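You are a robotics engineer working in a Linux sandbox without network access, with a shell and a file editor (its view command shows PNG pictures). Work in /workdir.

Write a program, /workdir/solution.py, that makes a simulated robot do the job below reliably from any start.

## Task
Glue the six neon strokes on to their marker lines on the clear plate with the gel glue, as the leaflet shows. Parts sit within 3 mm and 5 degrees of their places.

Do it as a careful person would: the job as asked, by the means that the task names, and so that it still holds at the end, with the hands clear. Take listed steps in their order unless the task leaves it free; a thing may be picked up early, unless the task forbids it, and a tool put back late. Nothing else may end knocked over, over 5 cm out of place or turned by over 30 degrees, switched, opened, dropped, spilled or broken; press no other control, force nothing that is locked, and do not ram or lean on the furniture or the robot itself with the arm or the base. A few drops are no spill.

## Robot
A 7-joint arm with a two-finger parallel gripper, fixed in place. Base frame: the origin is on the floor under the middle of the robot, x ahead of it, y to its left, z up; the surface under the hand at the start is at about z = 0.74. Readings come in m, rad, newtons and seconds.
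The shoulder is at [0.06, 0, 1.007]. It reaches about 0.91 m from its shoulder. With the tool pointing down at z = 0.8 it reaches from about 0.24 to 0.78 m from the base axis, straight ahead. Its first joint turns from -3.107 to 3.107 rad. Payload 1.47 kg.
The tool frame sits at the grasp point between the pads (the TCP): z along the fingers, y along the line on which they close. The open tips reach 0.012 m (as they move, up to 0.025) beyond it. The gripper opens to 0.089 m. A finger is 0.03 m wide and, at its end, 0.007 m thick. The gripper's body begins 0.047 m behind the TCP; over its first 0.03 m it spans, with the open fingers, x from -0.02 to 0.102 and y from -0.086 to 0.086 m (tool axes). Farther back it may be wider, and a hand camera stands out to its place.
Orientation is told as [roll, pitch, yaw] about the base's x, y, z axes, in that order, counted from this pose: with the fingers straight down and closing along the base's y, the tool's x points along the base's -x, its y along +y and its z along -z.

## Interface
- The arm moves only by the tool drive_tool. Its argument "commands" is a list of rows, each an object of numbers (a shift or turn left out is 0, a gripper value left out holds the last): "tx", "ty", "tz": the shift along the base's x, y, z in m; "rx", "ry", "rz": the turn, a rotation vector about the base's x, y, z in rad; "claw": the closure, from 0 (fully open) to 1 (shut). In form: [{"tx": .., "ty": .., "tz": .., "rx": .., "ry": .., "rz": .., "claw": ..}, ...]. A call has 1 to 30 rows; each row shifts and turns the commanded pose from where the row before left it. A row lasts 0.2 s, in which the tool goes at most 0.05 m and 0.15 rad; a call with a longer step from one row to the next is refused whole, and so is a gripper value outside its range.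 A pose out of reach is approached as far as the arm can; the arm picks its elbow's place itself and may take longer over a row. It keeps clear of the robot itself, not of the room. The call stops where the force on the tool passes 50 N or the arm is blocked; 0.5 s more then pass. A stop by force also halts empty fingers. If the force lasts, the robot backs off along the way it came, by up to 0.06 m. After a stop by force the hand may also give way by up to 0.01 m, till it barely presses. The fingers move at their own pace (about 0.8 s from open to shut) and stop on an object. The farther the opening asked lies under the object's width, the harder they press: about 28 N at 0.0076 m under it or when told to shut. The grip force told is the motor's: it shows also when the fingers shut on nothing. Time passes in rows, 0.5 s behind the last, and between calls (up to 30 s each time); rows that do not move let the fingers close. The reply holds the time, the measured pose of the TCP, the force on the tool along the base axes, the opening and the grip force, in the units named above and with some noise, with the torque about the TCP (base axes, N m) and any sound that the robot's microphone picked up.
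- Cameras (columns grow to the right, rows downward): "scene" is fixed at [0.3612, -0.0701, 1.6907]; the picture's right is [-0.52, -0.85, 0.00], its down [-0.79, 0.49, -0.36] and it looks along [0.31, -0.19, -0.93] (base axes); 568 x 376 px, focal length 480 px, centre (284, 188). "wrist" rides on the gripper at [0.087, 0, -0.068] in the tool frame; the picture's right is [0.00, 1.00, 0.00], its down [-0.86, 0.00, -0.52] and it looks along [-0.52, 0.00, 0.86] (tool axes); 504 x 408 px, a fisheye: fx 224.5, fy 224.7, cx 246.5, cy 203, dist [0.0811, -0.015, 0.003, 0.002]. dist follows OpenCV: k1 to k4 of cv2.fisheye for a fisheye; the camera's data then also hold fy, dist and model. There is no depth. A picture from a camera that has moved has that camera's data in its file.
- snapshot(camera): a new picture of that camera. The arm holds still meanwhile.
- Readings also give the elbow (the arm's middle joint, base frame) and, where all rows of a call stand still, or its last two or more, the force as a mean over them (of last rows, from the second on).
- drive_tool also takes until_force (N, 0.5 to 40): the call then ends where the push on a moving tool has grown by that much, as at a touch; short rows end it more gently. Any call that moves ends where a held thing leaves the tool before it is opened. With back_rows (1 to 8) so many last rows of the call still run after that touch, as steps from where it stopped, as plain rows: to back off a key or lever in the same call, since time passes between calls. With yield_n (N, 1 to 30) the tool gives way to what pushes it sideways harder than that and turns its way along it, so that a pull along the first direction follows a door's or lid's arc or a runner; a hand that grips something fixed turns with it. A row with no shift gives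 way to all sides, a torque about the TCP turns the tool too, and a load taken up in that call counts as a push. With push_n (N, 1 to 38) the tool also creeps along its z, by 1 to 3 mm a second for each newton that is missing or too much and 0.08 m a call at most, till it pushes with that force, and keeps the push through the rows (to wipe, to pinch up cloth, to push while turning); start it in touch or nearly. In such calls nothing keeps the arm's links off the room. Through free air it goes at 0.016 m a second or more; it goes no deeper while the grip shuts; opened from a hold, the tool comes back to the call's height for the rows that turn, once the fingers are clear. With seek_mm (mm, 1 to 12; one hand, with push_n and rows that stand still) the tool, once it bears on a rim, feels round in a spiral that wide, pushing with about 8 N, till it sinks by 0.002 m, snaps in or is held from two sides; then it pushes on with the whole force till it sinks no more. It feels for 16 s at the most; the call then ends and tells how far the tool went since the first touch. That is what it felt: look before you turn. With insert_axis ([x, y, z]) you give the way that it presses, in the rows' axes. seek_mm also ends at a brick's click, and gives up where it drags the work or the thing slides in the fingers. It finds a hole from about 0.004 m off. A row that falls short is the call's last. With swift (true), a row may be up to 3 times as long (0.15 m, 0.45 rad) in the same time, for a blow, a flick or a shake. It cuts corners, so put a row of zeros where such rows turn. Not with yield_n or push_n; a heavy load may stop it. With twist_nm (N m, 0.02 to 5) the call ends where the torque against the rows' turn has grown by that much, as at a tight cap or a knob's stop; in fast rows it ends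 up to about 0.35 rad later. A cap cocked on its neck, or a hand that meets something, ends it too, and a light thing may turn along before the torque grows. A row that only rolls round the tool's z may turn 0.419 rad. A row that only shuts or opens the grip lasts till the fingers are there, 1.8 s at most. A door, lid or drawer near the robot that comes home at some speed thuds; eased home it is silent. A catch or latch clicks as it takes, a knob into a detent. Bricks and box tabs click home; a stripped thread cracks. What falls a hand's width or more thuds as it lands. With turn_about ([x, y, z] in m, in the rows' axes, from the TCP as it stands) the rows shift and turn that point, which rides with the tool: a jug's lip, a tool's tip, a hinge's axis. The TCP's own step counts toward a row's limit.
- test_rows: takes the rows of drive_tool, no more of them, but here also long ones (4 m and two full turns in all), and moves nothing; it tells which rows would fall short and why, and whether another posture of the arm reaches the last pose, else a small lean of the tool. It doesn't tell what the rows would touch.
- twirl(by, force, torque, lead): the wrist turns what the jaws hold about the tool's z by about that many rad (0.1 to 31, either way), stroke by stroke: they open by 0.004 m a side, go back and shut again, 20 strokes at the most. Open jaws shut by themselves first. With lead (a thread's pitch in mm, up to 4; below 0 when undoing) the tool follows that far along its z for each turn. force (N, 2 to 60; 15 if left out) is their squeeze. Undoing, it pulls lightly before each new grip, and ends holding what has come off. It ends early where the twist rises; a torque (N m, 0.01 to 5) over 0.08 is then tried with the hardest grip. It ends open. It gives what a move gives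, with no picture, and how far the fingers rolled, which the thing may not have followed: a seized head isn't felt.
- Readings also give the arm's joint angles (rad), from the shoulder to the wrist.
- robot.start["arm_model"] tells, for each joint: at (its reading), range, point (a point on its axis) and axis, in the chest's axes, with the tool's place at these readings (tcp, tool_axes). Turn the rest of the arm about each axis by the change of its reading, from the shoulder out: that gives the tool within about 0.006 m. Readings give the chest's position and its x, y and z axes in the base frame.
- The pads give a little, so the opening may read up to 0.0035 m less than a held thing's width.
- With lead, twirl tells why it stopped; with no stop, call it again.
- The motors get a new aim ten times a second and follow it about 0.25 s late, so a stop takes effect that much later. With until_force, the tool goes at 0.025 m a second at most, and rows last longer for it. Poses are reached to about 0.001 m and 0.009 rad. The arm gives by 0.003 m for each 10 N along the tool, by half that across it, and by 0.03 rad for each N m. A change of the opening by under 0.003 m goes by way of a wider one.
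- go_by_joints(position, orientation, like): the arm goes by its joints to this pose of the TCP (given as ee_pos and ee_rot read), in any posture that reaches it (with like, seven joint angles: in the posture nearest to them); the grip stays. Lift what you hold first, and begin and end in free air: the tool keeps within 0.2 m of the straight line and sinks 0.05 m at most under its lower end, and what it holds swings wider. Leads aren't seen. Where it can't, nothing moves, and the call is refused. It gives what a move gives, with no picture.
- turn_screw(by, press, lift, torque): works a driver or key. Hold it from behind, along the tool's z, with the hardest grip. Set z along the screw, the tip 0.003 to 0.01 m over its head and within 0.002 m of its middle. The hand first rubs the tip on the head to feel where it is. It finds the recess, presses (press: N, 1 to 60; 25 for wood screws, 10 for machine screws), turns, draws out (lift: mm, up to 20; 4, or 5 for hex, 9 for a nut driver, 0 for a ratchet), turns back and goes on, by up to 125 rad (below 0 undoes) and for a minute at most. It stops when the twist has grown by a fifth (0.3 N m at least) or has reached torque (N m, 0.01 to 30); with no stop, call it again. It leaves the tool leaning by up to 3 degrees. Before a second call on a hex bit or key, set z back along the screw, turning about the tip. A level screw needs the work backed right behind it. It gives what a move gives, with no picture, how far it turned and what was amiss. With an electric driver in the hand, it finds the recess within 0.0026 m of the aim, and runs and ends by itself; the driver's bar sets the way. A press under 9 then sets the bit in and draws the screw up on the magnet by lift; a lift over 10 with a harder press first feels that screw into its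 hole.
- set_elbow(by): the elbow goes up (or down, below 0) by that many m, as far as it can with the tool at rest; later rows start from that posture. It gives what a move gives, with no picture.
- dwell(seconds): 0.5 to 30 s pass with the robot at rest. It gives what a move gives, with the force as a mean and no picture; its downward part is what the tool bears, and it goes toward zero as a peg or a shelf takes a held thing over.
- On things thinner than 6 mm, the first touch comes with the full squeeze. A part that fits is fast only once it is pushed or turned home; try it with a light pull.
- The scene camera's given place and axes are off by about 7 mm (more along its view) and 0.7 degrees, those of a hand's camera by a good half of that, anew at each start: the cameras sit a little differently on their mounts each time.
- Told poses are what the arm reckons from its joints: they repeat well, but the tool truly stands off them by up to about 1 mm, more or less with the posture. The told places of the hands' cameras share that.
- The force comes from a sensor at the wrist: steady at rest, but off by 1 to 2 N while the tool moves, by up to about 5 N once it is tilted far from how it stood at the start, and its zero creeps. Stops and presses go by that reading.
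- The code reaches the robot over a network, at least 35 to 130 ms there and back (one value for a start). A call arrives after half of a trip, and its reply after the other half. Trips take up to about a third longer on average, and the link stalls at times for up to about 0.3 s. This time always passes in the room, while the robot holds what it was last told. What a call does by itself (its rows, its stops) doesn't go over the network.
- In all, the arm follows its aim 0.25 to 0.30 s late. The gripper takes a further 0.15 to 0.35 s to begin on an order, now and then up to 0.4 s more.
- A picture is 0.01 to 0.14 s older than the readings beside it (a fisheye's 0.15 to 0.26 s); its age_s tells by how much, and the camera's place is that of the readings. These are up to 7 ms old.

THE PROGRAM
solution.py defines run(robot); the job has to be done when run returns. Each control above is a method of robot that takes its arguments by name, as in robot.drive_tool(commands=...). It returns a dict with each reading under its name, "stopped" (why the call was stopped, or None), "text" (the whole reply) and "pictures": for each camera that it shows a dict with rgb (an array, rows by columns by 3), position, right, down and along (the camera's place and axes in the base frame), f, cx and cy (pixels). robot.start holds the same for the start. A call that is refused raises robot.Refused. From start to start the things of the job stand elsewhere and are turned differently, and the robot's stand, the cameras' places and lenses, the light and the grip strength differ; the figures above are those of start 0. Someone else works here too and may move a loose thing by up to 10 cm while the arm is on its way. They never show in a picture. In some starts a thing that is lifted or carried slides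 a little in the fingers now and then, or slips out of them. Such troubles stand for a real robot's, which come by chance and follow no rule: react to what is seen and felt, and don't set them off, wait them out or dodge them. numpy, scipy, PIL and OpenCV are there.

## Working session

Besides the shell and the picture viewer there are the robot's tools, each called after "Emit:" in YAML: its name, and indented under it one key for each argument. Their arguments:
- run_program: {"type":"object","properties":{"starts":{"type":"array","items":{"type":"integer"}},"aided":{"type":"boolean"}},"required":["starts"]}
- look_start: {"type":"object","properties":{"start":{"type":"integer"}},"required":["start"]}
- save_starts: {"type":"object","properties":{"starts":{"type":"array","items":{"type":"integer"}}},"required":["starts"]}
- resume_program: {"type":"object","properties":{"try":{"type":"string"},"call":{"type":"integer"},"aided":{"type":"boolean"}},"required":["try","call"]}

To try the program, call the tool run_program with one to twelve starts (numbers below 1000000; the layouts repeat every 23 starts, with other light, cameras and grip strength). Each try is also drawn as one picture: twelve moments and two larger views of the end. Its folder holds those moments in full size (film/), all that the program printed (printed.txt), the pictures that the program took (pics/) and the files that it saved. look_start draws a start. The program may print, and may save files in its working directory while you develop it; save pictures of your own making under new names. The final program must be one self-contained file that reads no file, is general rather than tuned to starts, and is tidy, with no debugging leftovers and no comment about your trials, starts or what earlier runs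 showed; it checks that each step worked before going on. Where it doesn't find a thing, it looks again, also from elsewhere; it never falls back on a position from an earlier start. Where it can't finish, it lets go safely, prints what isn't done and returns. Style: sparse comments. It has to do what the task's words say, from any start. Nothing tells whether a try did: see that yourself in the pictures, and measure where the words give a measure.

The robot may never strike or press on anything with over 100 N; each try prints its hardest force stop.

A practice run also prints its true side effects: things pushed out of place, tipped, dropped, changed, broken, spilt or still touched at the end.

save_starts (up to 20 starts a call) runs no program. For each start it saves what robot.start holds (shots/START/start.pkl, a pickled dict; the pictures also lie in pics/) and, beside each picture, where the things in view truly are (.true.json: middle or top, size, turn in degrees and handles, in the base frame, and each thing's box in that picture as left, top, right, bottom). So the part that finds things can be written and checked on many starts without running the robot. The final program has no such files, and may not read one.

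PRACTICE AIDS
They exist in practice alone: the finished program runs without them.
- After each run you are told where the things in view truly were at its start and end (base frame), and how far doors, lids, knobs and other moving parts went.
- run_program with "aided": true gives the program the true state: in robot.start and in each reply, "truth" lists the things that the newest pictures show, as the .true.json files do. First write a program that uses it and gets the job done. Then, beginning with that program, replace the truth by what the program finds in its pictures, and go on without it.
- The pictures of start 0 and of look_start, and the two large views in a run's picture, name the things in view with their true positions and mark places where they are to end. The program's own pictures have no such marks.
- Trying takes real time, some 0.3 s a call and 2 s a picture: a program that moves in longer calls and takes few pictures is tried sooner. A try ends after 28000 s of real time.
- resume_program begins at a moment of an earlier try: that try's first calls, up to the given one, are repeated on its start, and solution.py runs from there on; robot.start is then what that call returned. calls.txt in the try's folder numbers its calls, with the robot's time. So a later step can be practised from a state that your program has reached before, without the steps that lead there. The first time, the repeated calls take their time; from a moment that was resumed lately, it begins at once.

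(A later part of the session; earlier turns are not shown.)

```bash
cd /workdir; cat src/70_job.py
```

```text
# ---------------------------------------------------------------- the job

TOLERANCE = 3 * MM, np.radians(5)
WET_TIME, FETCH_TIME, SET_TIME = 56.0, 15.0, 16.5
HOVER, CARRY, HOP = 0.06, 0.032, 7 * MM
PRESSED = 0.7 * MM  # by how much a gentle touch reads low
# by how much a way may be raised, and pulled towards the robot
DETOURS = [(0, 0), (0, 0.05), (0.012, 0), (0, 0.11), (0.04, 0), (0.04, 0.05), (0.09, 0.03), (0.09, 0.09), (0.16, 0.16)]
# winding, lean, and the hand's place from the plate: ahead, to the left, up
WIDE_VIEWS = [(0.3, 0.0, -0.17, -0.17, 0.25), (0.3, 0.0, -0.17, 0.19, 0.25), (0.3, 0.3, -0.03, 0.28, 0.22),
              (0.3, 0.3, -0.03, 0.0, 0.22), (0.3, 0.3, -0.05, -0.26, 0.22)]
VARIANTS = [(0, 0, 0, 0, 0), (0.5, 0, 0, 0.07, 0), (-0.6, 0, 0, -0.07, 0)]
CLOSE_VIEWS = [(0.4, 0.35, -0.03, -0.01, 0.12), (0.4, -0.2, 0.02, 0.01, 0.09), (2.0, 0.0, -0.01, 0.02, 0.09),
               (3.3, 0.0, -0.03, 0.0, 0.11), (4.6, 0.0, 0.0, -0.02, 0.09)]


def viewpoint(plate, winding, lean, *offset):
    p = plate[:3, 3] + offset
    return within_reach(hand(p, bearing(p) + winding, lean))


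def offset_between(A, B):
    d = change(A, B)
    return norm(d[:3]), norm(d[3:])


class Job:
    def __init__(self, robot):
        self.arm = Arm(robot)
        self.room = None
        self.glued = {}
        self.held = None
        self.in_hand = None
        self.width = 0.0
        self.winding = 0.0
        self.dry_at = 0.0
        self.dot_rounds = dict.fromkeys(STROKES, 0)

    @property
    def loose(self):
        return [s for s in STROKES if s not in self.glued]

    # ------------------------------------------------------------ getting about

    def route(self, goal, opening):
        """The lowest clear way to the goal."""
        points, least, step = hand_points(round(max(opening, self.arm.opening), 3)), 0.065, 0.045
        if self.held:
            hull, step = apply(self.in_hand, self.held.hull), 0.028
            points = np.vstack([points, hull])
            least = CARRY - min((hull @ T[2, :3]).min() for T in (self.arm.aim, goal))
        for height, pull in DETOURS:
            across = sweep(self.arm.polar, to_polar(goal), self.room.table + least + height, pull)
            way = in_steps([self.arm.aim, *across, goal], step)
            gaps = [self.room.clearance(apply(T, points), [self.held]) for T in way]
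            ends = np.minimum(gaps[0] + 2 * MM * np.arange(len(way)), gaps[-1] + 2 * MM * np.arange(len(way))[::-1])
            if np.all(gaps >= np.minimum(ends, 6 * MM) - 1e-6):
                break
        dbg("route", height, pull, len(way)) if self.held else 0  # dbg
        return way

    def travel(self, goal, opening=None):
        way = self.route(goal, opening or 0)
        if not self.arm.can_follow(way):
            dbg("cannot follow", self.arm.reading["joint angles"])  # dbg
            self.refold(to_polar(goal))
            way = self.route(goal, opening or 0)
        self.arm.move(way, opening=opening, rest=1)

    def refold(self, towards):
        """Go up and back, and from there by the joints into the plain posture."""
        here = self.arm.polar
        high = np.array([0.45, here[1], 1.0, 0, 0, np.clip(here[5], 0.3, 2 * np.pi - 0.3)])
        self.arm.follow(self.route(from_polar(high), 0))
        high[[1, 5]] = towards[[1, 5]]
        self.arm.refold(from_polar(high))

    def pictures(self, plate, places):
        views = []
        for place in places:
            goal = viewpoint(plate, *place)
            if self.room:
                self.travel(goal, 0.0)
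            else:
                self.arm.move(sweep(self.arm.polar, to_polar(goal), 0.9, 0) + [goal], opening=0.0, rest=2)
            views.append(self.arm.look())
        return views

    # ------------------------------------------------------------ looking round

    def spot_plate(self):
        arm = self.arm
        spots = [spot_plate(arm.view(p, name)) for name, p in arm.robot.start["pictures"].items()]
        for b in (0.0, 0.6, -0.6):
            if max(spots)[0] > 0.6:
                break
            arm.refold(from_polar([0.45, b, 1.05, 0, 0, 0.4]))
            arm.wait(0.5)
            spots += [spot_plate(arm.look(name)) for name in arm.mounts]
        score, x, y, yaw = max(spots)
        if score < 0.5:
            raise Trouble("the marked plate is not to be seen")
        return flat_pose(x, y, TABLE_Z + PLATE_RISE, yaw)

    def feel_level(self, plate):
        """The plate's height, by a touch of the shut fingers on a bare part of it."""
        spot = apply(plate, (0.065, -0.045, finger_reach(0) + 8 * MM))
        goal = hand(spot, bearing(spot) + 4.6)
        self.arm.move(sweep(self.arm.polar, to_polar(goal), spot[2] + 0.03, 0) + [goal], rest=1)
        if not self.arm.feel(shifted(goal, -0.02 * UP), step=1.5 * MM):
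            raise Trouble("the plate was not felt")
        force = self.arm.wait(0.5)
        level = self.arm.tool[2, 3] - finger_reach(0) + PRESSED
        dbg("level", round(level, 4), "fit", round(plate[2, 3], 4), force)  # dbg
        self.arm.rise(0.07)
        return level

    def survey(self, attempt):
        plate = self.spot_plate()
        self.arm.refold(from_polar([0.42, bearing(plate[:3, 3]), 1.0, 0, 0, 0.3]))
        views = self.pictures(plate, [*np.add(WIDE_VIEWS, VARIANTS[attempt]), *CLOSE_VIEWS])
        plate = calibrate(views, plate, False)
        plate[2, 3] = self.feel_level(plate)
        plate = calibrate(views, plate, True)
        holder = find_holder(views, plate[2, 3] - PLATE_RISE + HOLDER_FLOOR)
        if holder is None:
            raise Trouble("the glue bottle is not to be seen")
        self.room = Room(plate, holder, find_leaflets(views, plate), bare_table(views))
        self.find_strokes(views, STROKES)
        dbg_survey(self, views)  # dbg

    def find_strokes(self, views, strokes):
        for stroke in strokes:
            T = find(stroke, views, self.room.table)
            if T is not None:
                self.room.forget(stroke)
                self.room.things[stroke] = T
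        self.room.note_clutter()

    def examine(self, thing, place):
        """Look closely from four sides; gives the shape that the thing shows there, or None."""
        room, views = self.room, []
        for winding in (0.5, 2.0, 4.3, 5.8)[::1 if self.arm.polar[5] < np.pi else -1]:
            goal = hand(at_height(place[:2], room.table + 0.085), bearing(place) + winding) @ pose((-0.015, 0, 0))
            for _ in range(25):
                if not room.allows(goal, 0.08):
                    goal = within_reach(shifted(goal, 0.01 * (UP / 3 - outward(place))))
            self.travel(goal, 0.08)
            views.append(self.arm.look())
        room.forget(thing)
        score, shape, T = make_out(thing, views, room, place, 0.12)
        if score < 0.55:
            return None
        shape, T = (shape, facing(shape, views, T)) if isinstance(shape, Fallen) else right_way_up(thing, views, room, T)
        room.things[shape] = T
        dbg("seen", type(shape).__name__, dbg_err(shape, T))  # dbg
        if self.arm.contorted:
            self.refold(self.arm.polar)
        return shape

    def locate(self, thing):
        """The shape that the thing shows now; the table is looked over if its place is not known."""
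        room = self.room
        shape = next((s for s in room.things if s.name == thing.name), None)
        for variant, radius in zip(VARIANTS, (0.5, 0.7, 1.0)):
            if shape:
                break
            views = self.pictures(room.plate, np.add(WIDE_VIEWS, variant))
            self.find_strokes(views, [s for s in self.loose if s is not thing
                                      and not {FALLEN.get(s), TUMBLED[s]} & set(room.things)])
            if thing is BOTTLE and find(BOTTLE_IN_HOLDER, views, room.holder[2, 3]) is not None:
                return BOTTLE_IN_HOLDER
            score, _, T = make_out(thing, views, room, room.plate[:3, 3], radius)
            shape = score > 0.33 and self.examine(thing, T[:3, 3])
        if not shape:
            raise Trouble(f"the {thing.name} is not to be seen")
        return shape

    def trim_plate(self, view):
        room = self.room.with_thing(self.held, self.held_at) if self.held else self.room
        plate, marks = track_plate(view, room.plate, self.loose, room.things.items())
        dbg("plate", marks, show(inverse(self.room.plate) @ plate)[[0, 1, 5]])  # dbg
        if marks >= 8:
            self.room.plate = plate
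            self.room.things.update({stroke: plate @ place for stroke, place in self.glued.items()})

    # ------------------------------------------------------------ holding things

    def grasp(self, thing, width, meant, T):
        """Close on the thing at T; the hand was meant to stand at meant, and the pads centre what they close on."""
        self.arm.fingers(0.0)
        if not -4 * MM < self.arm.opening - width < 3 * MM:
            self.arm.fingers(width + 0.012)
            raise Trouble(f"the fingers did not close on the {thing.name}")
        missed = (inverse(meant) @ self.arm.tool)[:3, 3] * [1, 0, 1]
        self.held, self.in_hand, self.width = thing, shifted(inverse(meant) @ T, -missed), width

    def release(self, opening):
        self.arm.fingers(opening)
        self.held = None

    @property
    def held_at(self):
        return self.arm.tool @ self.in_hand

    def still_holding(self):
        if self.arm.opening < self.width - 4.5 * MM:
            self.held = None
        return self.held is not None

    def confirm_hold(self):
        name = self.held.name
        if not self.still_holding():
            raise Trouble(f"the {name} slipped out of the fingers")

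    def look_at_held(self):
        self.confirm_hold()
        return self.arm.look()

    def hover(self, grip):
        """Go over the shape and see just where it is; tells whether the grip still suits."""
        room, shape = self.room, grip.shape
        T = room.things[shape]
        self.travel(within_reach(shifted(grip.taking(T), HOVER * UP)), grip.spread)
        view = self.arm.look()
        score, seen = refit(shape, [view], T, ON_LEVEL, room.others(shape), pose(rotation=T[:3, :3].T))
        dbg("over", shape.name, round(score, 2), show(inverse(T) @ seen)[[0, 1, 5]], dbg_err(shape, seen), "cost", round(grip.cost, 2))  # dbg
        if score < (0.75 if room.flat_on_table(shape) and shape in STROKES else 0.45):
            room.forget(shape)
            self.find_strokes([view], [shape] if shape in STROKES else [])
            return False
        room.things[shape] = seen
        distance, angle = offset_between(T, seen)
        return distance < 3 * MM and angle < 0.05 or distance < 0.01 and angle < 0.15 and grip.can_take(room, seen)

    def holds_fast(self, width):
        """Nudge what stands between the fingers both ways: if glued, it runs the plate into its stops."""
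        arm, start, opening = self.arm, self.arm.aim, self.arm.opening
        arm.fingers(width - 3 * MM)

        def stops(way):
            arm.feel(shifted(start, way * 6 * MM * start[:3, 1] * [1, 1, 0]), force=3, step=MM)
            dbg("pull", show(inverse(start) @ arm.tool)[1], arm.reading["wrist_force"], arm.opening)  # dbg
            return abs((inverse(start) @ arm.tool)[1, 3]) < 3.5 * MM

        fast = stops(1) and stops(-1)
        arm.feel(start, force=6)
        arm.fingers(opening)
        return fast

    def take(self, grip):
        arm, room, shape = self.arm, self.room, grip.shape
        T = room.things[shape]
        goal = grip.taking(T)
        near = shifted(goal, shape.height * UP)
        arm.move([shifted(goal, LIFT * UP), near], 0.02)
        arm.settle((0, 0, 0), near[:3, 3])
        arm.feel(shifted(arm.aim, -shape.height * UP), force=3, step=4 * MM)
        if arm.tool[2, 3] - goal[2, 3] > max(4 * MM, shape.height / 2 - 5 * MM):
            room.forget(shape)
            raise Trouble(f"the fingers met something at the {shape.name}")
        if room.by_the_plate(apply(T, shape.hull)).any() and self.holds_fast(grip.width):
            raise Stuck(f"the {shape.name} has stuck to the plate where it fell")
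        self.grasp(shape, grip.width, goal, goal @ inverse(grip.holding(T)) @ T)
        dbg("took", show(inverse(goal) @ arm.tool), arm.reading["wrist_force"])  # dbg
        room.forget(shape)
        arm.rise(max(room.table + CARRY - T[2, 3], 0.02))

    def carry(self, T):
        """Bring the held thing over T, low enough for a fall to do no harm; gives a picture."""
        foot = apply(T, self.held.hull)[:, 2].min()
        self.travel(within_reach(shifted(T @ inverse(self.in_hand), (self.room.table + CARRY - foot) * UP)))
        self.arm.wait(0.5)
        return self.look_at_held()

    def lower(self, T, force=10.0, depth=0.7 * MM):
        """Press the held thing down at T, in a light grip so that it levels; gives how much too high the hand stays."""
        arm, goal = self.arm, T @ inverse(self.in_hand)
        arm.move([shifted(goal, max(arm.aim[2, 3] - goal[2, 3], 0.02) * UP)], 0.02)
        arm.feel(shifted(goal, 0.01 * UP), force, 5 * MM)
        self.confirm_hold()
        arm.fingers(self.width - 2 * MM)
        if arm.tool[2, 3] - goal[2, 3] < 0.014:
            arm.settle(self.in_hand[:3, 3], T[:3, 3] + 0.01 * UP)
            arm.feel(shifted(arm.aim, (goal[2, 3] - depth - arm.tool[2, 3]) * UP), force)
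        dbg("down", show(inverse(T) @ self.held_at), arm.reading["wrist_force"], arm.reading["gripper_force"])  # dbg
        return arm.tool[2, 3] - goal[2, 3]

    def leave(self, T):
        self.room.things[self.held] = T
        self.release(self.width + 0.005)

    def set_aside(self, T):
        self.carry(T)
        if self.lower(T) > 5 * MM:
            self.arm.feel(T @ inverse(self.in_hand), force=15, step=4 * MM)
        self.leave(T)
        self.arm.rise(LIFT)

    def lay_aside(self):
        room, shape = self.room, self.held

        def can_leave(T):
            return room.allows(T @ inverse(self.in_hand), round(self.width + 0.005, 3), [shape], LIFT)

        wanted = [grip for grip, _ in placing_ways(room, shape)] if shape in STROKES else []
        for grips_after in (wanted, []):
            rest = resting_place(room, shape, grips_after, can_leave, self.arm.tool[:3, 3])
            if rest is not None:
                return self.set_aside(rest)
        raise Trouble(f"there is no room to put the {shape.name} down")

    def drag(self, shape):
        """Press on top of a thing that the hand cannot take, and draw it into the open."""
        arm, (tool, shift) = self.arm, dragging_way(self.room, shape)
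        place = apply(self.room.things[shape], shape.core).mean(0) + shift / 2
        dbg("drag", shape.name, show(tool), shift * 1000, dbg_err(shape, self.room.things[shape]))  # dbg
        self.travel(shifted(tool, 0.015 * UP), 0.0)
        arm.feel(shifted(tool, -6 * MM * UP))
        dbg("touched", show(inverse(pose(tool[:3, 3])) @ arm.tool)[:3], arm.reading["wrist_force"])  # dbg
        arm.wipe(shift)
        dbg("wiped", show(inverse(pose(tool[:3, 3])) @ arm.tool)[:3], arm.reading["wrist_force"], arm.reading["stopped"])  # dbg
        arm.move([arm.raised(LIFT)], 0.02)
        self.examine(shape.thing, place)

    def ready_way(self, shape, ways):
        """Hover over the shape with the first of these grips that can take it. If none can, it is laid
        somewhere better; then, or if it is not as expected, None is given."""
        room, T = self.room, self.room.things[shape]
        way = next((way for way in ways if room.flat_on_table(shape) and way[0].can_take(room, T)), None)
        if way:
            return way if self.hover(way[0]) else None
        grip, rest = staging_way(room, shape, [way[0] for way in ways]) or (None, None)
        if grip is None:
            self.drag(shape)
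        elif self.hover(grip):
            self.take(grip)
            self.set_aside(rest)
            if shape not in STROKES:
                self.examine(shape.thing, rest[:3, 3])
        return None

    # ------------------------------------------------------------ the glue

    def check_bottle(self):
        """Look how the bottle sits in the fingers; gives the picture."""
        view, start, pinch = self.look_at_held(), self.held_at, pinch_of(BOTTLE, self.in_hand)
        score, T = 0.0, start
        for sag, spread in ((0, SAGGED), (0.012, SAGGED), (0.024, SAGGED), (0.036, SAGGED), (0, SWUNG), (0.02, SWUNG)):
            if score < 0.75:
                fit = refit(BOTTLE, [view], start @ pose(-sag * UP), spread, pivot=pinch)
                score, T = max((score, T), fit, key=lambda f: f[0])
        dbg("hold", BOTTLE.name, round(score, 2), show(inverse(start) @ T), round(self.arm.opening, 4), "old", dbg_err(BOTTLE, start), "new", dbg_err(BOTTLE, T))  # dbg
        if score > 0.5 and norm((T - start)[:3, 3]) > 3.5 * MM:
            self.in_hand = inverse(self.arm.tool) @ T
        return view

    def take_bottle(self, grip, winding):
        arm, room = self.arm, self.room
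        standing = bottle_at(room.holder[:3, 3], winding)
        goal = standing @ grip
        self.travel(goal @ pose((0, 0, -HOVER)), 0.05)
        score, seen = refit(BOTTLE_IN_HOLDER, [arm.look()], room.holder, UPRIGHT)
        dbg("holder", round(score, 2), show(inverse(room.holder) @ seen)[:2], dbg_err(BOTTLE, room.holder))  # dbg
        if score < 0.6:
            room.bottle_home = False
            raise Trouble("the glue bottle is not in its holder")
        arm.move([goal], 0.02)
        arm.settle((0, 0, 0), goal[:3, 3])
        self.grasp(BOTTLE, 2 * BOTTLE.RADIUS, goal, standing)
        self.winding, room.bottle_home = winding, False
        dbg("gripped", show(inverse(goal) @ arm.tool), arm.reading["wrist_force"])  # dbg
        arm.move([arm.raised(BOTTLE_LIFT)], 0.02, rest=1)
        self.check_bottle()
        short = room.holder[2, 3] + BOTTLE_LIFT - self.held_at[2, 3]
        if short > 4 * MM:
            arm.rise(short)

    def nozzle_at(self, tip):
        return bottle_at(tip, self.winding) @ inverse(self.in_hand)

    def off_the_holder(self):
        """Tool poses that take the bottle from over its holder down to carrying height."""
        floor = self.room.holder[:3, 3]
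        way = (self.room.plate[:3, 3] - floor) * [1, 1, 0]
        return [within_reach(self.nozzle_at(floor + way * aside / norm(way) + height * UP), 0.008)
                for aside, height in ((0, BOTTLE_LIFT), (0.03, BOTTLE_LIFT), (0.05, CARRY - HOLDER_FLOOR))]

    def return_bottle(self):
        arm, floor = self.arm, self.room.holder[:3, 3]

        def short():
            return self.held_at[2, 3] - floor[2]

        self.travel(self.off_the_holder()[-1])
        self.check_bottle()
        arm.move(self.off_the_holder()[1::-1], 0.025, rest=1)
        for _ in range(3):
            self.check_bottle()
            arm.move([self.nozzle_at(floor + h * UP) for h in (BOTTLE_LIFT, 0.024)], 0.02)
            arm.settle(self.in_hand[:3, 3], floor + 0.024 * UP)
            arm.feel(shifted(arm.aim, -0.028 * UP), force=3, step=5 * MM)
            dbg("returned", show(inverse(pose(floor)) @ self.held_at)[:3], arm.reading["wrist_force"])  # dbg
            if 0.011 < short() < 0.022:
                arm.seek_down()
                dbg("sought", show(inverse(pose(floor)) @ self.held_at)[:3], arm.reading["stopped"])  # dbg
            if short() < 8 * MM:
                self.release(0.05)
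                self.room.bottle_home = True
                arm.move([arm.aim @ pose((0, 0, -HOVER))], 0.03)
                return
            arm.rise(BOTTLE_LIFT - short())
        raise Trouble("the bottle did not go into its holder")

    def dab(self, dot):
        """Touch the nozzle to this spot from just above it; gives the time of the touch."""
        arm = self.arm
        if self.held_at[2, 3] - dot[2] < 2 * HOP or not arm.feel(self.nozzle_at(dot + HOP * UP), step=5 * MM):
            arm.settle(self.in_hand[:3, 3], dot + HOP * UP)
            if not arm.feel(shifted(arm.aim, -2 * HOP * UP)):
                raise Trouble("the nozzle did not touch the plate")
        dbg("dot", show(inverse(pose(dot)) @ self.held_at)[:3], arm.reading["wrist_force"])  # dbg
        self.confirm_hold()
        sag = self.held_at[2, 3] + PRESSED - dot[2]
        if abs(sag) > 1.5 * MM:
            self.in_hand = self.in_hand @ pose(-sag * UP)
        return arm.time

    def dot_glue(self, stroke, next_winding):
        """Dot the stroke's line and put the bottle back; gives the time of the first dot."""
        arm, room = self.arm, self.room
        runs, low = stroke.dots + (0, 7, -7)[self.dot_rounds[stroke] % 3] * MM, CARRY - PLATE_RISE

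        def line(s, height=0.0):
            return apply(room.plate @ stroke.home, at_height(stroke.along(s)[0], height))

        grip, winding = min(islice(bottle_ways(room, line(runs)), 4), default=(None, None),
                            key=lambda way: abs(way[1] % (2 * np.pi) - next_winding) + 10 * abs(way[1]))
        if grip is None:
            raise Trouble("the glue bottle is out of reach")
        self.take_bottle(grip, winding)
        arm.move(self.off_the_holder(), 0.025)
        self.travel(self.nozzle_at(line(runs[0], low)))
        self.trim_plate(self.check_bottle())
        self.dot_rounds[stroke] += 1
        first = self.dab(line(runs[0]))
        for a, b in zip(runs, runs[1:]):
            arm.move([self.nozzle_at(p) for p in line(np.linspace(a, b, int((b - a) / 0.02) + 2), HOP)], rest=1)
            self.dab(line(b))
        arm.move([arm.raised(low), within_reach(self.nozzle_at(line(runs, low).mean(0)))], 0.025, rest=1)
        view = self.check_bottle()
        seen = sum(dot_shows(view, room.plate, stroke, s) for s in runs)
        dbg("dots seen", seen, "of", len(runs))  # dbg
        self.return_bottle()
        if seen < len(runs) - 1:
            raise Trouble("the glue dots do not show on the line")
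        return first

    def retrieve_bottle(self):
        """Find the dropped bottle and stand it in its holder again."""
        for _ in range(5):
            fallen = self.locate(BOTTLE)
            if fallen is BOTTLE_IN_HOLDER:
                self.room.bottle_home = True
                return
            way = self.ready_way(fallen, uprighting_ways(self.room))
            if way:
                grip, self.winding = way
                self.take(grip)
                self.held, self.in_hand = BOTTLE, self.in_hand @ fallen.upright
                return self.return_bottle()
        raise Trouble("the glue bottle could not be picked up")

    # ------------------------------------------------------------ the strokes

    def stand_up(self, grip, spot, side):
        """Stand a fallen stroke on its cut end, take it anew by its walls and set it on its foot."""
        arm, fallen = self.arm, grip.shape
        T, way_round = on_end(grip, spot, side)
        self.take(grip)
        self.carry(T)
        if abs(self.lower(T, force=1.5, depth=4 * MM)) > 5 * MM:
            raise Trouble(f"the {fallen.name} would not stand on its end")
        self.release(TURNING_ROOM)
        dbg("on end", arm.reading["joint angles"])  # dbg
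        arm.move(way_round, 0.02, rest=1)
        arm.settle((0, 0, 0), way_round[-1][:3, 3])
        arm.look()  # dbg
        dbg("round", arm.reading["joint angles"])  # dbg
        self.grasp(fallen.thing, 2 * HALF_WIDTH, way_round[-1], T @ fallen.upright)
        arm.rise(LIFT)
        self.lay_aside()

    def turn_over(self, tumbled):
        grip, rest = turning_way(self.room, tumbled) or (None, None)
        if grip is None:
            return self.drag(tumbled)
        dbg("turning", round(grip.width, 3), "tilts", np.degrees([tilt_of(self.room.things[tumbled]), tilt_of(rest), np.pi - tilt_of(grip.taking(self.room.things[tumbled])), np.pi - tilt_of(grip.holding(rest))]).round(), "fall", round(apply(rest, tumbled.hull)[:, 2].min() - self.room.table, 4))  # dbg
        if self.hover(grip):
            self.take(grip)
            self.carry(rest)
            self.lower(rest, force=2.0)
            self.release(grip.spread)
            self.arm.move([self.arm.aim @ pose((0, 0, -0.025))], 0.01)
            self.arm.rise(LIFT)
            self.examine(tumbled.thing, rest[:3, 3])

    def lay_ready(self, stroke):
        """Hover over the stroke, standing ready; gives a grip and the home that it can be taken to."""
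        for _ in range(10):
            shape = self.locate(stroke)
            if shape is TUMBLED[stroke]:
                self.turn_over(shape)
                continue
            way = self.ready_way(shape, (placing_ways if shape is stroke else upending_ways)(self.room, shape))
            if way and shape is stroke:
                return way
            if way:
                self.stand_up(*way)
        raise Trouble(f"the {stroke.name} could not be laid ready")

    def mount(self, stroke):
        arm, room = self.arm, self.room
        if arm.contorted:
            self.refold(arm.polar)
        grip, home = self.lay_ready(stroke)
        if arm.time > self.dry_at - FETCH_TIME:
            self.dry_at = self.dot_glue(stroke, arm.polar[5]) + WET_TIME
            grip, home = self.lay_ready(stroke)
        if arm.time > self.dry_at - FETCH_TIME:
            raise Trouble("the glue is too old")
        self.take(grip)
        view = self.carry(room.plate @ home)
        self.trim_plate(view)
        area = mismatch(stroke, view, self.held_at, room.others(stroke))
        dbg("carry", stroke.name, area, round(self.arm.opening, 4), dbg_err(stroke, self.held_at))  # dbg
        dbg("glue age", round(arm.time - self.dry_at + WET_TIME, 1))  # dbg
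        if area > (100 if stroke.straight else 1200):
            raise Trouble(f"the {stroke.name} has slid in the fingers")
        self.dry_at = 0.0
        if self.lower(room.plate @ home) > 0.012:
            arm.rise(LIFT)
            raise Trouble(f"the {stroke.name} met something above the plate")
        self.leave(room.plate @ home)
        self.trim_plate(arm.look())
        dbg("off", dbg_true(stroke))  # dbg
        arm.wait(SET_TIME)
        if not self.holds_fast(grip.width):
            raise Trouble(f"the {stroke.name} did not stick")
        self.glued[stroke] = home

    def misplaced(self):
        """Look over the finished sign; gives the strokes that are not seen to stand on their lines."""
        room, astray = self.room, []
        views = self.pictures(room.plate, CLOSE_VIEWS[2:])
        seen = {s: refit(s, views, room.things[s], ON_LEVEL, room.others(s)) for s in STROKES}
        play = np.median([(T - room.things[s])[:3, 3] for s, (_, T) in seen.items()], axis=0)
        plate = shifted(room.plate, play.clip(-1.5 * MM, 1.5 * MM))
        for stroke, (score, T) in seen.items():
            offsets = [offset_between(plate @ home, T) for home in stroke.homes]
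            dbg("final", stroke.name, round(score, 2), np.array(min(offsets, key=lambda o: o[1])) * [1000, 57.3], dbg_true(stroke))  # dbg
            if score < 0.5 or not np.less(offsets, TOLERANCE).all(1).any():
                astray.append(stroke)
        return astray

    # ------------------------------------------------------------ the whole job

    def put_away(self):
        """Put away whatever is held and lift the hand clear."""
        arm = self.arm
        if self.held:
            arm.wait(1.0)
        if self.still_holding():
            if self.held is BOTTLE:
                self.return_bottle()
            else:
                self.lay_aside()
        arm.follow([arm.raised(TABLE_Z + 0.09 - arm.aim[2, 3])], 0.02)

    def glue_on(self, stroke):
        self.put_away()
        if not self.room.bottle_home:
            self.retrieve_bottle()
        try:
            self.mount(stroke)
        except Stuck:
            if stroke not in self.room.things:
                raise
            self.glued[stroke] = inverse(self.room.plate) @ self.room.things[stroke]

    def persist(self, step, tries):
        for attempt in range(tries):
            try:
                return step(attempt)
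            except (Trouble, self.arm.robot.Refused) as trouble:
                dbg("TROUBLE", trouble, "|", self.arm.reading["text"][-200:].replace("\n", " "))  # dbg
                self.arm.look()  # dbg
                self.arm.look("scene")  # dbg
                if attempt == tries - 1 or isinstance(trouble, Stuck):
                    raise
                print(f"{trouble}; trying again")

    def work(self):
        self.persist(self.survey, len(VARIANTS))
        for stroke in STROKES:
            dbg("====", stroke.name)  # dbg
            self.persist(lambda _: self.glue_on(stroke), 8)
        self.put_away()
        for stroke in self.misplaced():
            print(f"not done: the {stroke.name} is glued on, but is not seen to stand on its line")
        self.refold(self.arm.polar)

    def give_up(self):
        """Leave nothing in the hand, and the hand clear."""
        arm = self.arm
        try:
            self.put_away()
        except (Trouble, arm.robot.Refused):
            if self.held:
                arm.feel(shifted(arm.aim, (TABLE_Z - arm.aim[2, 3]) * UP), force=3, step=5 * MM)
                self.release(self.width + 0.02)
            arm.follow([arm.raised(0.1)], 0.02)


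def run(robot):
    job = Job(robot)
    dbg_start(job)  # dbg
    try:
        job.work()
    except (Trouble, robot.Refused) as trouble:
        job.give_up()
        print("stopped:", trouble)
        for stroke in job.loose:
            print(f"not done: the {stroke.name} is not glued on its line")
        if job.room and not job.room.bottle_home:
            print("not done: the glue bottle is not back in its holder")
    dbg_end(job)  # dbg
```

```bash
cd /workdir; cat src/50_arm.py src/60_room.py
```

```text
# ---------------------------------------------------------------- the arm

def spare_reach(T):
    """How much the arm could still stretch at this tool pose."""
    flange = T[..., :3, 3] - 0.247 * T[..., :3, 2] - SHOULDER
    along = (flange * T[..., :3, 2]).sum(-1)
    across = np.sqrt(np.maximum(norm(flange) ** 2 - along ** 2, 0))
    return 0.649 - np.hypot(along, across - 0.076)


def to_polar(T):
    """Radius, bearing, height, tilt (two parts) and winding of a tool pose, about the first joint.

    The last joint can't wind through 0, where the camera points at the robot."""
    b = bearing(T[:3, 3])
    R = turn("z", -b) @ T[:3, :3] @ DOWN
    tilt = np.cross(UP, R[:, 2])
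    tilt *= np.arccos(np.clip(R[2, 2], -1, 1)) / (norm(tilt) + 1e-12)
    winding = yaw_of(Rotation.from_rotvec(-tilt).as_matrix() @ R) % (2 * np.pi)
    return np.array([norm(T[:2, 3] - SHOULDER[:2]), b, T[2, 3], tilt[0], tilt[1], winding])


def from_polar(v):
    position = [SHOULDER[0] + v[0] * np.cos(v[1]), SHOULDER[1] + v[0] * np.sin(v[1]), v[2]]
    tilt = Rotation.from_rotvec([v[3], v[4], 0]).as_matrix()
    return pose(position, turn("z", v[1]) @ tilt @ turn("z", v[5]) @ DOWN)


def within_reach(T, spare=0.012):
    for _ in range(60):
        if spare_reach(T) >= spare:
            break
        T = shifted(T, -4 * MM * outward(T[:3, 3]))
    return T


def sweep(start, end, height, pull):
    """Poses from one polar pose to another, raised to height and pulled towards the robot between."""
    span = np.abs(end - start)
    n = int(np.ceil(max(np.hypot(span[0], span[1] * max(start[0], end[0])) / 0.04,
                        (abs(end[5] + end[1] - start[5] - start[1]) + norm(span[3:5])) / 0.125, 1)))
    poses = []
    for share in np.linspace(0, 1, n + 1):
        v = start + share * (end - start)
        v[0] = min(v[0], max(max(start[0], end[0]) - pull, 0.4))
        v[2] = max(v[2], height)
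        poses.append(within_reach(from_polar(v)))
    return poses


def change(A, B):
    return np.r_[B[:3, 3] - A[:3, 3], Rotation.from_matrix(B[:3, :3] @ A[:3, :3].T).as_rotvec()]


def in_steps(poses, step):
    """The way through these poses, cut into steps that fit a row."""
    way = poses[:1]
    for A, B in zip(poses, poses[1:]):
        d = change(A, B)
        n = int(np.ceil(max(norm(d[:3]) / step, norm(d[3:]) / 0.14) - 1e-6))
        way += [pose(A[:3, 3] + d[:3] * k / n, Rotation.from_rotvec(d[3:] * k / n).as_matrix() @ A[:3, :3])
                for k in range(1, n + 1)]
    return way


def rows_for(poses):
    return [dict(zip(("tx", "ty", "tz", "rx", "ry", "rz"), change(A, B).tolist())) for A, B in zip(poses, poses[1:])]


def claw(opening):
    return float(np.clip(1 - opening / MAX_OPENING, 0, 1))


class Arm:
    def __init__(self, robot):
        self.robot = robot
        self.reading = robot.start
        self.aim = self.tool
        self.mounts = {"wrist": np.zeros(6), "scene": np.zeros(6)}
        self.on_hand = inverse(self.tool) @ told_place(robot.start["pictures"]["wrist"])

    @property
    def tool(self):
        return pose(self.reading["ee_pos"], turn("xyz", self.reading["ee_rot"]) @ DOWN)

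    @property
    def opening(self):
        return self.reading["opening"]

    @property
    def time(self):
        return self.reading["time_s"]

    @property
    def polar(self):
        v = to_polar(self.aim)
        v[5] += 2 * np.pi * np.round((np.pi - self.reading["joint angles"][6] - v[5]) / (2 * np.pi))
        return v

    def view(self, picture, camera):
        told = self.tool @ self.on_hand if camera == "wrist" else told_place(picture)
        return View(picture, told, self.mounts[camera])

    def look(self, camera="wrist"):
        return dbg_look(self, camera)  # dbg
        return self.view(self.robot.snapshot(camera=camera)["pictures"][camera], camera)

    def wait(self, seconds):
        self.reading = self.robot.dwell(seconds=seconds)
        return np.array(self.reading["mean force"])

    def follow(self, poses, step=0.045, opening=None, rest=0, **options):
        """Drive through the poses, then rest for some rows; tells whether the arm got there."""
        rows = rows_for(in_steps([self.aim] + poses, step)) + [{"tz": 0.0} for _ in range(rest)] or [{"tz": 0.0}]
        if opening is not None:
            rows[0]["claw"] = claw(opening)
        self.aim = poses[-1]
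        for k in range(0, len(rows), 30):
            self.reading = self.robot.drive_tool(commands=rows[k:k + 30], **options)
            if self.reading["stopped"]:
                break
        off = change(self.aim, self.tool)
        failed = bool(self.reading["stopped"]) or norm(off[:3]) > 4 * MM or norm(off[3:]) > 0.03
        if failed:
            self.aim = self.tool if norm(off[3:]) > 0.03 else shifted(self.aim, off[:3])
        return not failed

    def move(self, poses, step=0.045, **options):
        if self.follow(poses, step, **options):
            return
        nearly = not self.reading["stopped"] and norm((poses[-1] - self.tool)[:3, 3]) < 0.015
        if not (nearly and self.follow(poses[-1:], step, rest=1)):
            raise Trouble(f"the arm did not get there ({self.reading['stopped'] or 'out of reach'})")

    def rise(self, height, **options):
        self.move([shifted(self.aim, height * UP)], 0.02, **options)

    def raised(self, height):
        """The aim, raised by as much of this height as the arm can reach."""
        return next((T for T in (shifted(self.aim, h * UP) for h in np.arange(height, 0, -4 * MM))
                     if spare_reach(T) > 0.008), self.aim)

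    def feel(self, goal, force=2.0, step=2.5 * MM):
        """Go gently towards the goal; tells whether something was touched."""
        return not self.follow([goal], step, until_force=force)

    def seek_down(self):
        """Feel round on a rim for the hole."""
        self.reading = self.robot.drive_tool(commands=[{"tz": 0.0}] * 3, push_n=5, seek_mm=5, insert_axis=[0, 0, -1])
        self.aim = self.tool

    def wipe(self, shift):
        self.follow([shifted(self.aim, shift)], 5 * MM, push_n=4, insert_axis=[0, 0, -1])
        self.aim = self.tool

    @property
    def contorted(self):
        joints = self.reading["joint angles"]
        return abs(joints[2]) > 0.5 or joints[5] < 0

    def refold(self, T):
        """Go by the joints into the plain posture, elbow up; by way of a place nearby, if need be."""
        v = to_polar(T)
        for detour in ([], [(0.08, 0, 0.08, 0, 0, np.pi - v[5])], [(-0.05, 0.3, 0.12, 0, 0, 2.0 - v[5])]):
            try:
                for stop in [v + d for d in detour] + [v]:
                    P = from_polar(stop)
                    self.reading = self.robot.go_by_joints(
                        position=P[:3, 3].tolist(), like=[stop[1], 0.2, 0.0, 1.8, 0.0, 1.1, np.pi - stop[5]],
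                        orientation=Rotation.from_matrix(P[:3, :3] @ DOWN).as_euler("xyz").tolist())
                    self.aim = self.tool
                return
            except self.robot.Refused:
                dbg("refused", self.reading["joint angles"])  # dbg
                continue
        raise Trouble("the arm found no way into its plain posture")

    def can_follow(self, poses):
        picks = [self.aim] + poses[::-1][::len(poses) // 30 + 1][::-1]
        return "fall short" not in self.robot.test_rows(commands=rows_for(picks))["text"]

    def settle(self, point, goal):
        """Trim the aim until this point of the tool frame stands at the goal."""
        for _ in range(2):
            error = goal - apply(self.tool, point)
            if norm(error) < 0.7 * MM:
                break
            self.move([shifted(self.aim, 0.8 * error)])

    def fingers(self, opening):
        self.reading = self.robot.drive_tool(commands=[{"claw": claw(opening)}])
# ---------------------------------------------------------------- the room and the hand in it

PLATE_HALF = np.array([0.112, 0.117])
HOLDER_WALL, HOLDER_FOOT = 22 * MM, 42 * MM
CLUTTER_HEIGHT = 30 * MM
FINGER_HALF = 15 * MM


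def finger_reach(opening):
    return 0.025 - 0.013 * (max(opening - 0.015, 0) / (MAX_OPENING - 0.015)) ** 2


def box_points(x, y, z, step):
    sides = [np.linspace(a, b, int(np.ceil((b - a) / step)) + 1) for a, b in (x, y, z)]
    p = np.stack(np.meshgrid(*sides), axis=-1).reshape(-1, 3)
    return p[np.any((p == p.min(0)) | (p == p.max(0)), axis=1)]


@lru_cache
def hand_points(opening):
    half, tip = opening / 2, finger_reach(opening)
    wing = max(0.065, half + 0.044)
    finger = np.vstack([box_points((-FINGER_HALF, FINGER_HALF), (half, half + 0.0065), (0, tip), 5 * MM),
                        box_points((-0.01, 0.01), (half, half + 0.013), (-0.012, tip - 0.011), 7 * MM),
                        box_points((-0.018, 0.018), (half, half + 0.02), (-0.042, -0.012), 0.015)])
    return np.vstack([finger, finger * [1, -1, 1],
                      box_points((-0.02, 0.02), (-wing, wing), (-0.077, -0.044), 0.012),
                      box_points((-0.035, 0.035), (-0.068, 0.068), (-0.12, -0.077), 0.02),
                      box_points((0.02, 0.104), (-0.03, 0.03), (-0.1, -0.047), 0.02),
                      box_points((-0.055, 0.055), (-0.055, 0.055), (-0.32, -0.12), 0.04)])


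class Room:
    """What stands where. things holds the poses of the strokes and of whatever has fallen."""

    def __init__(self, plate, holder, leaflets, bare):
        self.plate, self.holder, self.leaflets = plate, holder, leaflets
        self.things = {}
        self.bottle_home = True
        self.bare = bare
        self.to_clutter = None

    @property
    def table(self):
        return self.plate[2, 3] - PLATE_RISE

    def with_thing(self, shape, T):
        room = copy(self)
        room.things = {**self.things, shape: T}
        return room

    def others(self, shape):
        return [(s, T) for s, T in self.things.items() if s.name != shape.name]

    def forget(self, shape):
        self.things = dict(self.others(shape))

    def on_look_alike(self, shape, points):
        """Which points, seen from above, lie on another thing of the shape's colour."""
        hit = np.zeros(points.shape[:-1], bool)
        for other, T in self.others(shape):
            if other.colour == shape.colour:
                hit |= np.max(other.offsets((points[..., :2] - T[:2, 3]) @ T[:2, :2]), axis=0) < other.half + 5 * MM
        return hit

    def by_the_plate(self, points, margin=0.0):
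        return np.all(np.abs(apply(inverse(self.plate), points)[..., :2]) < PLATE_HALF + margin, axis=-1)

    def flat_on_table(self, shape):
        foot = apply(self.things[shape], shape.hull)
        return np.abs(foot[:, 2] - self.table).max() < 3 * MM and not self.by_the_plate(foot).any()

    def note_clutter(self):
        """Whatever is neither bare table nor one of the known things counts as low clutter."""
        grid = area_grid(CELL, self.table)
        known = self.by_the_plate(grid, CELL) | (norm(grid[..., :2] - self.holder[:2, 3]) < HOLDER_FOOT + 8 * MM)
        for shape, T in self.things.items():
            known |= shape.offsets(apply(inverse(T), grid)[..., :2])[0] < shape.half + 8 * MM
        self.bare |= known
        clutter = cv2.morphologyEx((~self.bare).astype(np.uint8), cv2.MORPH_OPEN, np.ones((3, 3), np.uint8))
        self.to_clutter = (cv2.distanceTransform(1 - clutter, cv2.DIST_L2, 5) - 1) * CELL

    def clearance(self, points, ignore=()):
        """The least room between these points and anything, beyond a margin that suits that thing."""
        h = points[:, 2] - self.table
        gaps = [h.min() - 1.2 * MM]
        for leaflet in self.leaflets:
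            p = apply(inverse(leaflet), points)
            face = (h * LEAFLET_SLOPE - p[:, 0]) / np.hypot(1, LEAFLET_SLOPE)
            gaps.append(np.max([face - 5 * MM, np.abs(p[:, 1]) - LEAFLET_WIDTH / 2 - 0.03,
                                h - LEAFLET_HEIGHT - 0.01], axis=0).min())
        aside = norm(points[:, :2] - self.holder[:2, 3])
        gaps.append(np.maximum(aside - HOLDER_WALL, h - HOLDER_FLOOR - HOLDER_DEPTH - 2 * MM).min())
        gaps.append(np.maximum(aside - HOLDER_FOOT, h - 8 * MM).min())
        if self.bottle_home and BOTTLE not in ignore:
            gaps.append(np.maximum(aside - 0.021, h - HOLDER_FLOOR - BOTTLE.TOP - 8 * MM).min())
        low, h = points[h < 0.06], h[h < 0.06]
        if len(low):
            outside = (np.abs(apply(inverse(self.plate), low)[:, :2]) - PLATE_HALF).max(1)
            gaps.append(np.maximum(outside, h - PLATE_RISE - 1.5 * MM).min())
            cells = ((low[:, :2] - AREA_LOW) / CELL).T
            gaps.append(np.maximum(map_coordinates(self.to_clutter, cells, order=1), h - CLUTTER_HEIGHT).min())
            for shape, T in self.things.items():
                p = apply(inverse(T), low)
                p = p[norm(p) < 0.1]
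                if shape not in ignore and len(p):
                    aside, beyond = shape.offsets(p[:, :2])
                    above = np.abs(p[:, 2] - shape.height / 2) - shape.height / 2
                    gaps.append(np.max([aside - shape.half, beyond, above], axis=0).min() - 1.5 * MM)
        return min(gaps)

    def allows(self, T, opening, ignore=(), rise=0.0, leeway=0.0):
        """Whether the hand can stand at T, and go straight up from there by rise."""
        top = shifted(T, rise * UP)
        if min(spare_reach(T), spare_reach(top)) < 0.012 or not 0.25 < to_polar(T)[5] < 2 * np.pi - 0.25:
            return False
        return all(self.clearance(apply(P, hand_points(opening)), ignore) >= -leeway for P in (T, top))


# ---------------------------------------------------------------- choosing grips

LEANS = (0, 0.15, 0.3, 0.45, 0.6, -0.15, -0.3, -0.45, -0.6)
ROLLS = (0.15, -0.15, 0.3, -0.3, 0.4, -0.4, 0.5, -0.5)
LIFT, TURNING_ROOM = 0.04, 0.036
BOTTLE_GRIP_HEIGHT, BOTTLE_LIFT = 0.084, 0.06


class Grip:
    """A way to hold a shape. Rolled, the hand takes it from the side and tips it part of the way into line."""

    def __init__(self, shape, rank, flip, lean, roll=0.0):
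        place, self.width = shape.holds[rank]
        self.shape, self.roll = shape, roll
        self.spread, self.slack = self.width + (0.009 if roll else 0.014), self.width + 0.005
        tip, slant, band = finger_reach(self.width), abs(lean), 5 * MM
        ahead = min(band / max(np.tan(slant), 1e-6), 2 * FINGER_HALF / np.cos(slant) - band * np.tan(slant))
        corner = -np.copysign((ahead - band * np.tan(slant)) / 2, lean)
        rise = min(shape.tip_rise, (4 - min(slant / 0.3, 1)) * MM)
        lowest = np.array([np.copysign(FINGER_HALF, lean), 0, tip])
        self.place = place @ flat_pose(0, 0, 0, flip)
        self.upright = hand((corner, 0, rise), 0, lean) @ pose(-lowest)
        self.cost = 0.25 * rank + 2.5 * slant + 6 * abs(roll)

    def rolled(self, T, roll, opening):
        if not roll:
            return T @ self.place @ self.upright
        middle = self.shape.height / 2 * UP
        tool = pose(middle, turn("x", roll)) @ pose(-middle) @ self.upright
        sunk = min(apply(tool, hand_points(opening))[:, 2].min() - 1.5 * MM, 0)
        return T @ self.place @ shifted(tool, -sunk * UP)

    def taking(self, T):
        return self.rolled(T, self.roll, self.spread)

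    def holding(self, T):
        """The tool's pose when it holds the shape standing at T."""
        return self.rolled(T, 0.65 * self.roll, self.slack)

    def can_take(self, room, T, leeway=0.0):
        return room.allows(self.taking(T), self.spread, [self.shape] if self.roll else [], LIFT, leeway)

    def can_leave(self, room, T):
        return room.allows(self.holding(T), self.slack, [self.shape], LIFT)


def grips(shape, leans=LEANS, rolls=(0.0,)):
    return sorted((Grip(shape, rank, flip, lean, roll) for rank in range(len(shape.holds))
                   for flip in (0, np.pi) for lean in leans for roll in rolls), key=lambda grip: grip.cost)


def placing_ways(room, stroke):
    """Each grip and home with which the stroke can be stood on its line, the best first."""
    T = room.things.get(stroke, room.plate)

    def cost(way):
        grip, home = way
        return grip.cost + 0.12 * abs(to_polar(grip.taking(T))[5] - to_polar(grip.holding(room.plate @ home))[5])

    return sorted(((grip, home) for grip in grips(stroke) for home in stroke.homes
                   if grip.can_leave(room, room.plate @ home)), key=cost)


def free_spots(room, shape, near):
    """Bare places on the table in easy reach, the nearest first."""
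    b = bearing(room.plate[:3, 3])
    spots = [from_polar([r, b + a, room.table, 0, 0, 1])[:3, 3]
             for r in np.arange(0.38, 0.65, 0.04) for a in np.arange(-1.04, 1.05, 0.08)]
    reach = norm(shape.spine).max() + 0.035
    disc = at_height(np.vstack([arc((0, 0), r, np.arange(0, 6.28, 0.2)) for r in np.arange(0, reach, 0.008)]), 4 * MM)
    spots.sort(key=lambda p: norm(p - near) + norm(p - room.plate[:3, 3]))
    return (p for p in spots if room.clearance(p + disc, [shape]) > 0)


def resting_place(room, shape, wanted, can_leave, near):
    """A pose on the table where the shape can be left and then taken with a wanted grip; None if there is none."""
    for spot in islice(free_spots(room, shape, near), 8):
        for yaw in np.radians([0, 30, -30, 60, -60, 90, -90, 120, -120, 150, -150, 180]):
            T = pose(spot, room.plate[:3, :3] @ turn("z", yaw))
            if can_leave(T) and (not wanted or any(g.can_take(room.with_thing(shape, T), T) for g in wanted)):
                return T
    return None


def staging_way(room, shape, wanted):
    """A grip that takes the shape as it lies, and a better place to leave it; None if there is none."""
    T, choice = room.things[shape], grips(shape, rolls=(0.0, *ROLLS) if shape.height >= HEIGHT else (0.0,))
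    for leeway in (0, 3 * MM, 7 * MM):
        for grip in islice((g for g in choice if g.can_take(room, T, leeway)), 4):
            rest = resting_place(room, shape, wanted, lambda R: grip.can_leave(room, R), T[:3, 3])
            if rest is not None:
                return grip, rest
    return None


def on_end(grip, spot, side):
    """A fallen stroke's pose on its cut end, and tool poses that go round it from its edges to its walls.

    The hand stays to one side of the arm's plane, where the wrist would flip."""
    fallen, axis = grip.shape, pose((0, 0, HALF_WIDTH))
    yaw = bearing(spot) + np.pi + 1.3 * side - grip.place[0, 0] * np.pi / 4
    T = pose(spot + fallen.length / 2 * UP, turn("z", yaw) @ turn("y", np.pi / 2) @ grip.place[:3, :3].T)
    return T @ inverse(axis), [T @ pose((0, -2.5 * MM * share, 0), turn("x", -share * np.pi / 2))
                               @ grip.taking(inverse(axis)) for share in np.linspace(0, 1, 13)]


def upending_ways(room, fallen):
    """Each grip, spot and side with which a fallen stroke can be stood on end and taken anew."""
    spots = (p for p in free_spots(room, fallen, room.things[fallen][:3, 3]) if norm(p[:2] - SHOULDER[:2]) > 0.45)
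    for spot in islice(spots, 16):
        for side in (1, -1):
            ways = [(grip, spot, side) for grip in grips(fallen, [0.6])
                    if all(room.allows(P, TURNING_ROOM, [fallen], LIFT) for P in on_end(grip, spot, side)[1][::6])]
            if len(ways) > 1:
                return ways[:2]
    raise Trouble(f"there is no room to stand the {fallen.name} up")


class Pinch(Grip):
    """A way to hold a tumbled stroke that lies at T. Closing fingers that are not square to it turn it into line."""

    def __init__(self, shape, width, T, square, tool):
        self.shape, self.width, self.spread, self.slack = shape, width, width + 0.012, width + 0.005
        self.open, self.closed, self.roll, self.cost = inverse(T) @ tool, inverse(T) @ square, 0.0, 0.0

    def taking(self, T):
        return T @ self.open

    def holding(self, T):
        return T @ self.closed


def pinches(room, shape, share):
    """Each pinch that can take the tumbled stroke as it lies, with the hand rolled by this share of its slant."""
    T = room.things[shape]
    for (place, width), side in product(shape.holds, (1, -1)):
        hold = T @ place
        x, y, z = side * hold[:3, 1]
        frames = [pose(hold[:3, 3], turn("xz", (k * np.arcsin(np.clip(z, -1, 1)), np.arctan2(-x, y)))) for k in (1, share)]
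        for lean, spot in product((0.6, 0.3, 0, -0.3, -0.6), ((0, 8), (8, 8), (-8, 8), (10, 4), (-10, 4), (0, 4))):
            tool = hand((0, 0, 0), 0, lean) @ pose((spot[0] * MM, 0, spot[1] * MM - finger_reach(width)))
            grip = Pinch(shape, width, T, frames[0] @ tool, frames[1] @ tool)
            if abs(z) < 0.65 and grip.can_take(room, T) and room.allows(grip.taking(T), width, [shape]):
                yield grip


def turning_way(room, shape):
    """A pinch, and a pose to leave the tumbled stroke in, that bring it as near upright as one move can."""
    T, ways = room.things[shape], []
    for grip in list(pinches(room, shape, 1.0)) or pinches(room, shape, 0.0):
        pinch_axis = grip.holding(T)[:3, 1]
        axis = np.cross(pinch_axis, UP) if shape.straight else pinch_axis
        for axis in [np.cross(T[:3, 2], UP)] if tilt_of(T) < 2.6 else [axis, -axis]:
            for angle in np.arange(min(tilt_of(T), 1.6), -0.1, -0.1):
                R = pose(rotation=Rotation.from_rotvec(angle * axis / norm(axis)).as_matrix() @ T[:3, :3])
                R = shifted(R, -apply(R, shape.hull)[:, 2].min() * UP)
                fall = max(2.5 * MM - apply(grip.holding(R), hand_points(grip.width))[:, 2].min(), 0)
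                if fall < 0.012 and grip.holding(R)[2, 2] < -0.5:
                    cost = 30 * fall + 15 * apply(R, shape.core)[:, 2].mean() - angle
                    ways.append((cost, grip, shifted(R, fall * UP)))
                    break
    for _, grip, R in sorted(ways, key=lambda way: way[0])[:12]:
        def can_leave(S):
            return abs(grip.holding(S @ R)[:3, 2] @ outward(S[:3, 3])) < 0.4 and grip.can_leave(room, S @ R)

        rest = resting_place(room, shape, [], can_leave, T[:3, 3])
        if rest is not None:
            return grip, rest @ R
    return None


def dragging_way(room, shape):
    """A tool pose with the shut fingers on top of a thing, and a shift that draws the thing into the open."""
    core = apply(room.things[shape], shape.core)
    middle = core.mean(0)
    way = (next(free_spots(room, shape, middle), SHOULDER) - middle) * [1, 1, 0]
    tops = at_height(core[:, :2], core[:, 2] + shape.height / 2)[np.argsort(norm(core - middle))]
    for angle in (0, 0.4, -0.4, 0.8, -0.8, 1.2, -1.2, 1.6, -1.6):
        shift = 0.06 * turn("z", angle) @ way / norm(way)
        gaps = [room.clearance(core + share * shift, [shape]) for share in np.linspace(0, 1, 7)]
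        if min(gaps) < min(gaps[0], 2 * MM) - 0.5 * MM:
            continue
        for lean, top, winding in product((0, 0.4, 0.7, 1.0), tops[::len(tops) // 4], (0, 0.6, -0.6, 1.2, -1.2)):
            tool = hand(top, bearing(top) + np.pi + winding, -lean)
            tool = tool @ pose((FINGER_HALF * bool(lean), 0, -finger_reach(0)))
            if all(room.allows(shifted(tool, share * shift), 0.0, [shape], 0.015) for share in (0, 0.5, 1)):
                return tool, shift
    raise Trouble(f"the {shape.name} lies where the hand cannot get at it")


def uprighting_ways(room):
    """Each grip on the fallen bottle, and winding, with which it can be turned upright into its holder."""
    fallen = FALLEN[BOTTLE]
    return [(grip, winding) for grip in (Grip(fallen, 3, np.pi, lean) for lean in (-0.75, -0.65, -0.55))
            for winding in (0.3, -0.3, 0.6, -0.6)
            if room.allows(grip.holding(bottle_at(room.holder[:3, 3], winding) @ inverse(fallen.upright)), 0.05,
                           [fallen], BOTTLE_LIFT)]


def bottle_ways(room, dots):
    """Hand poses, in the bottle's frame, and windings that reach the holder and all these dots."""
    for lean in np.arange(0.4, 0.95, 0.05):
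        grip = hand((0, 0, BOTTLE_GRIP_HEIGHT), 0, lean)
        for winding in (0.3, -0.3, 0.6, -0.6):
            if all(room.allows(bottle_at(p, winding) @ grip, 0.05, [BOTTLE], rise)
                   for p, rise in [(room.holder[:3, 3], BOTTLE_LIFT)] + [(p, LIFT) for p in dots]):
                yield grip, winding


def bottle_at(tip, winding):
    return flat_pose(*tip, bearing(tip) + winding)
```

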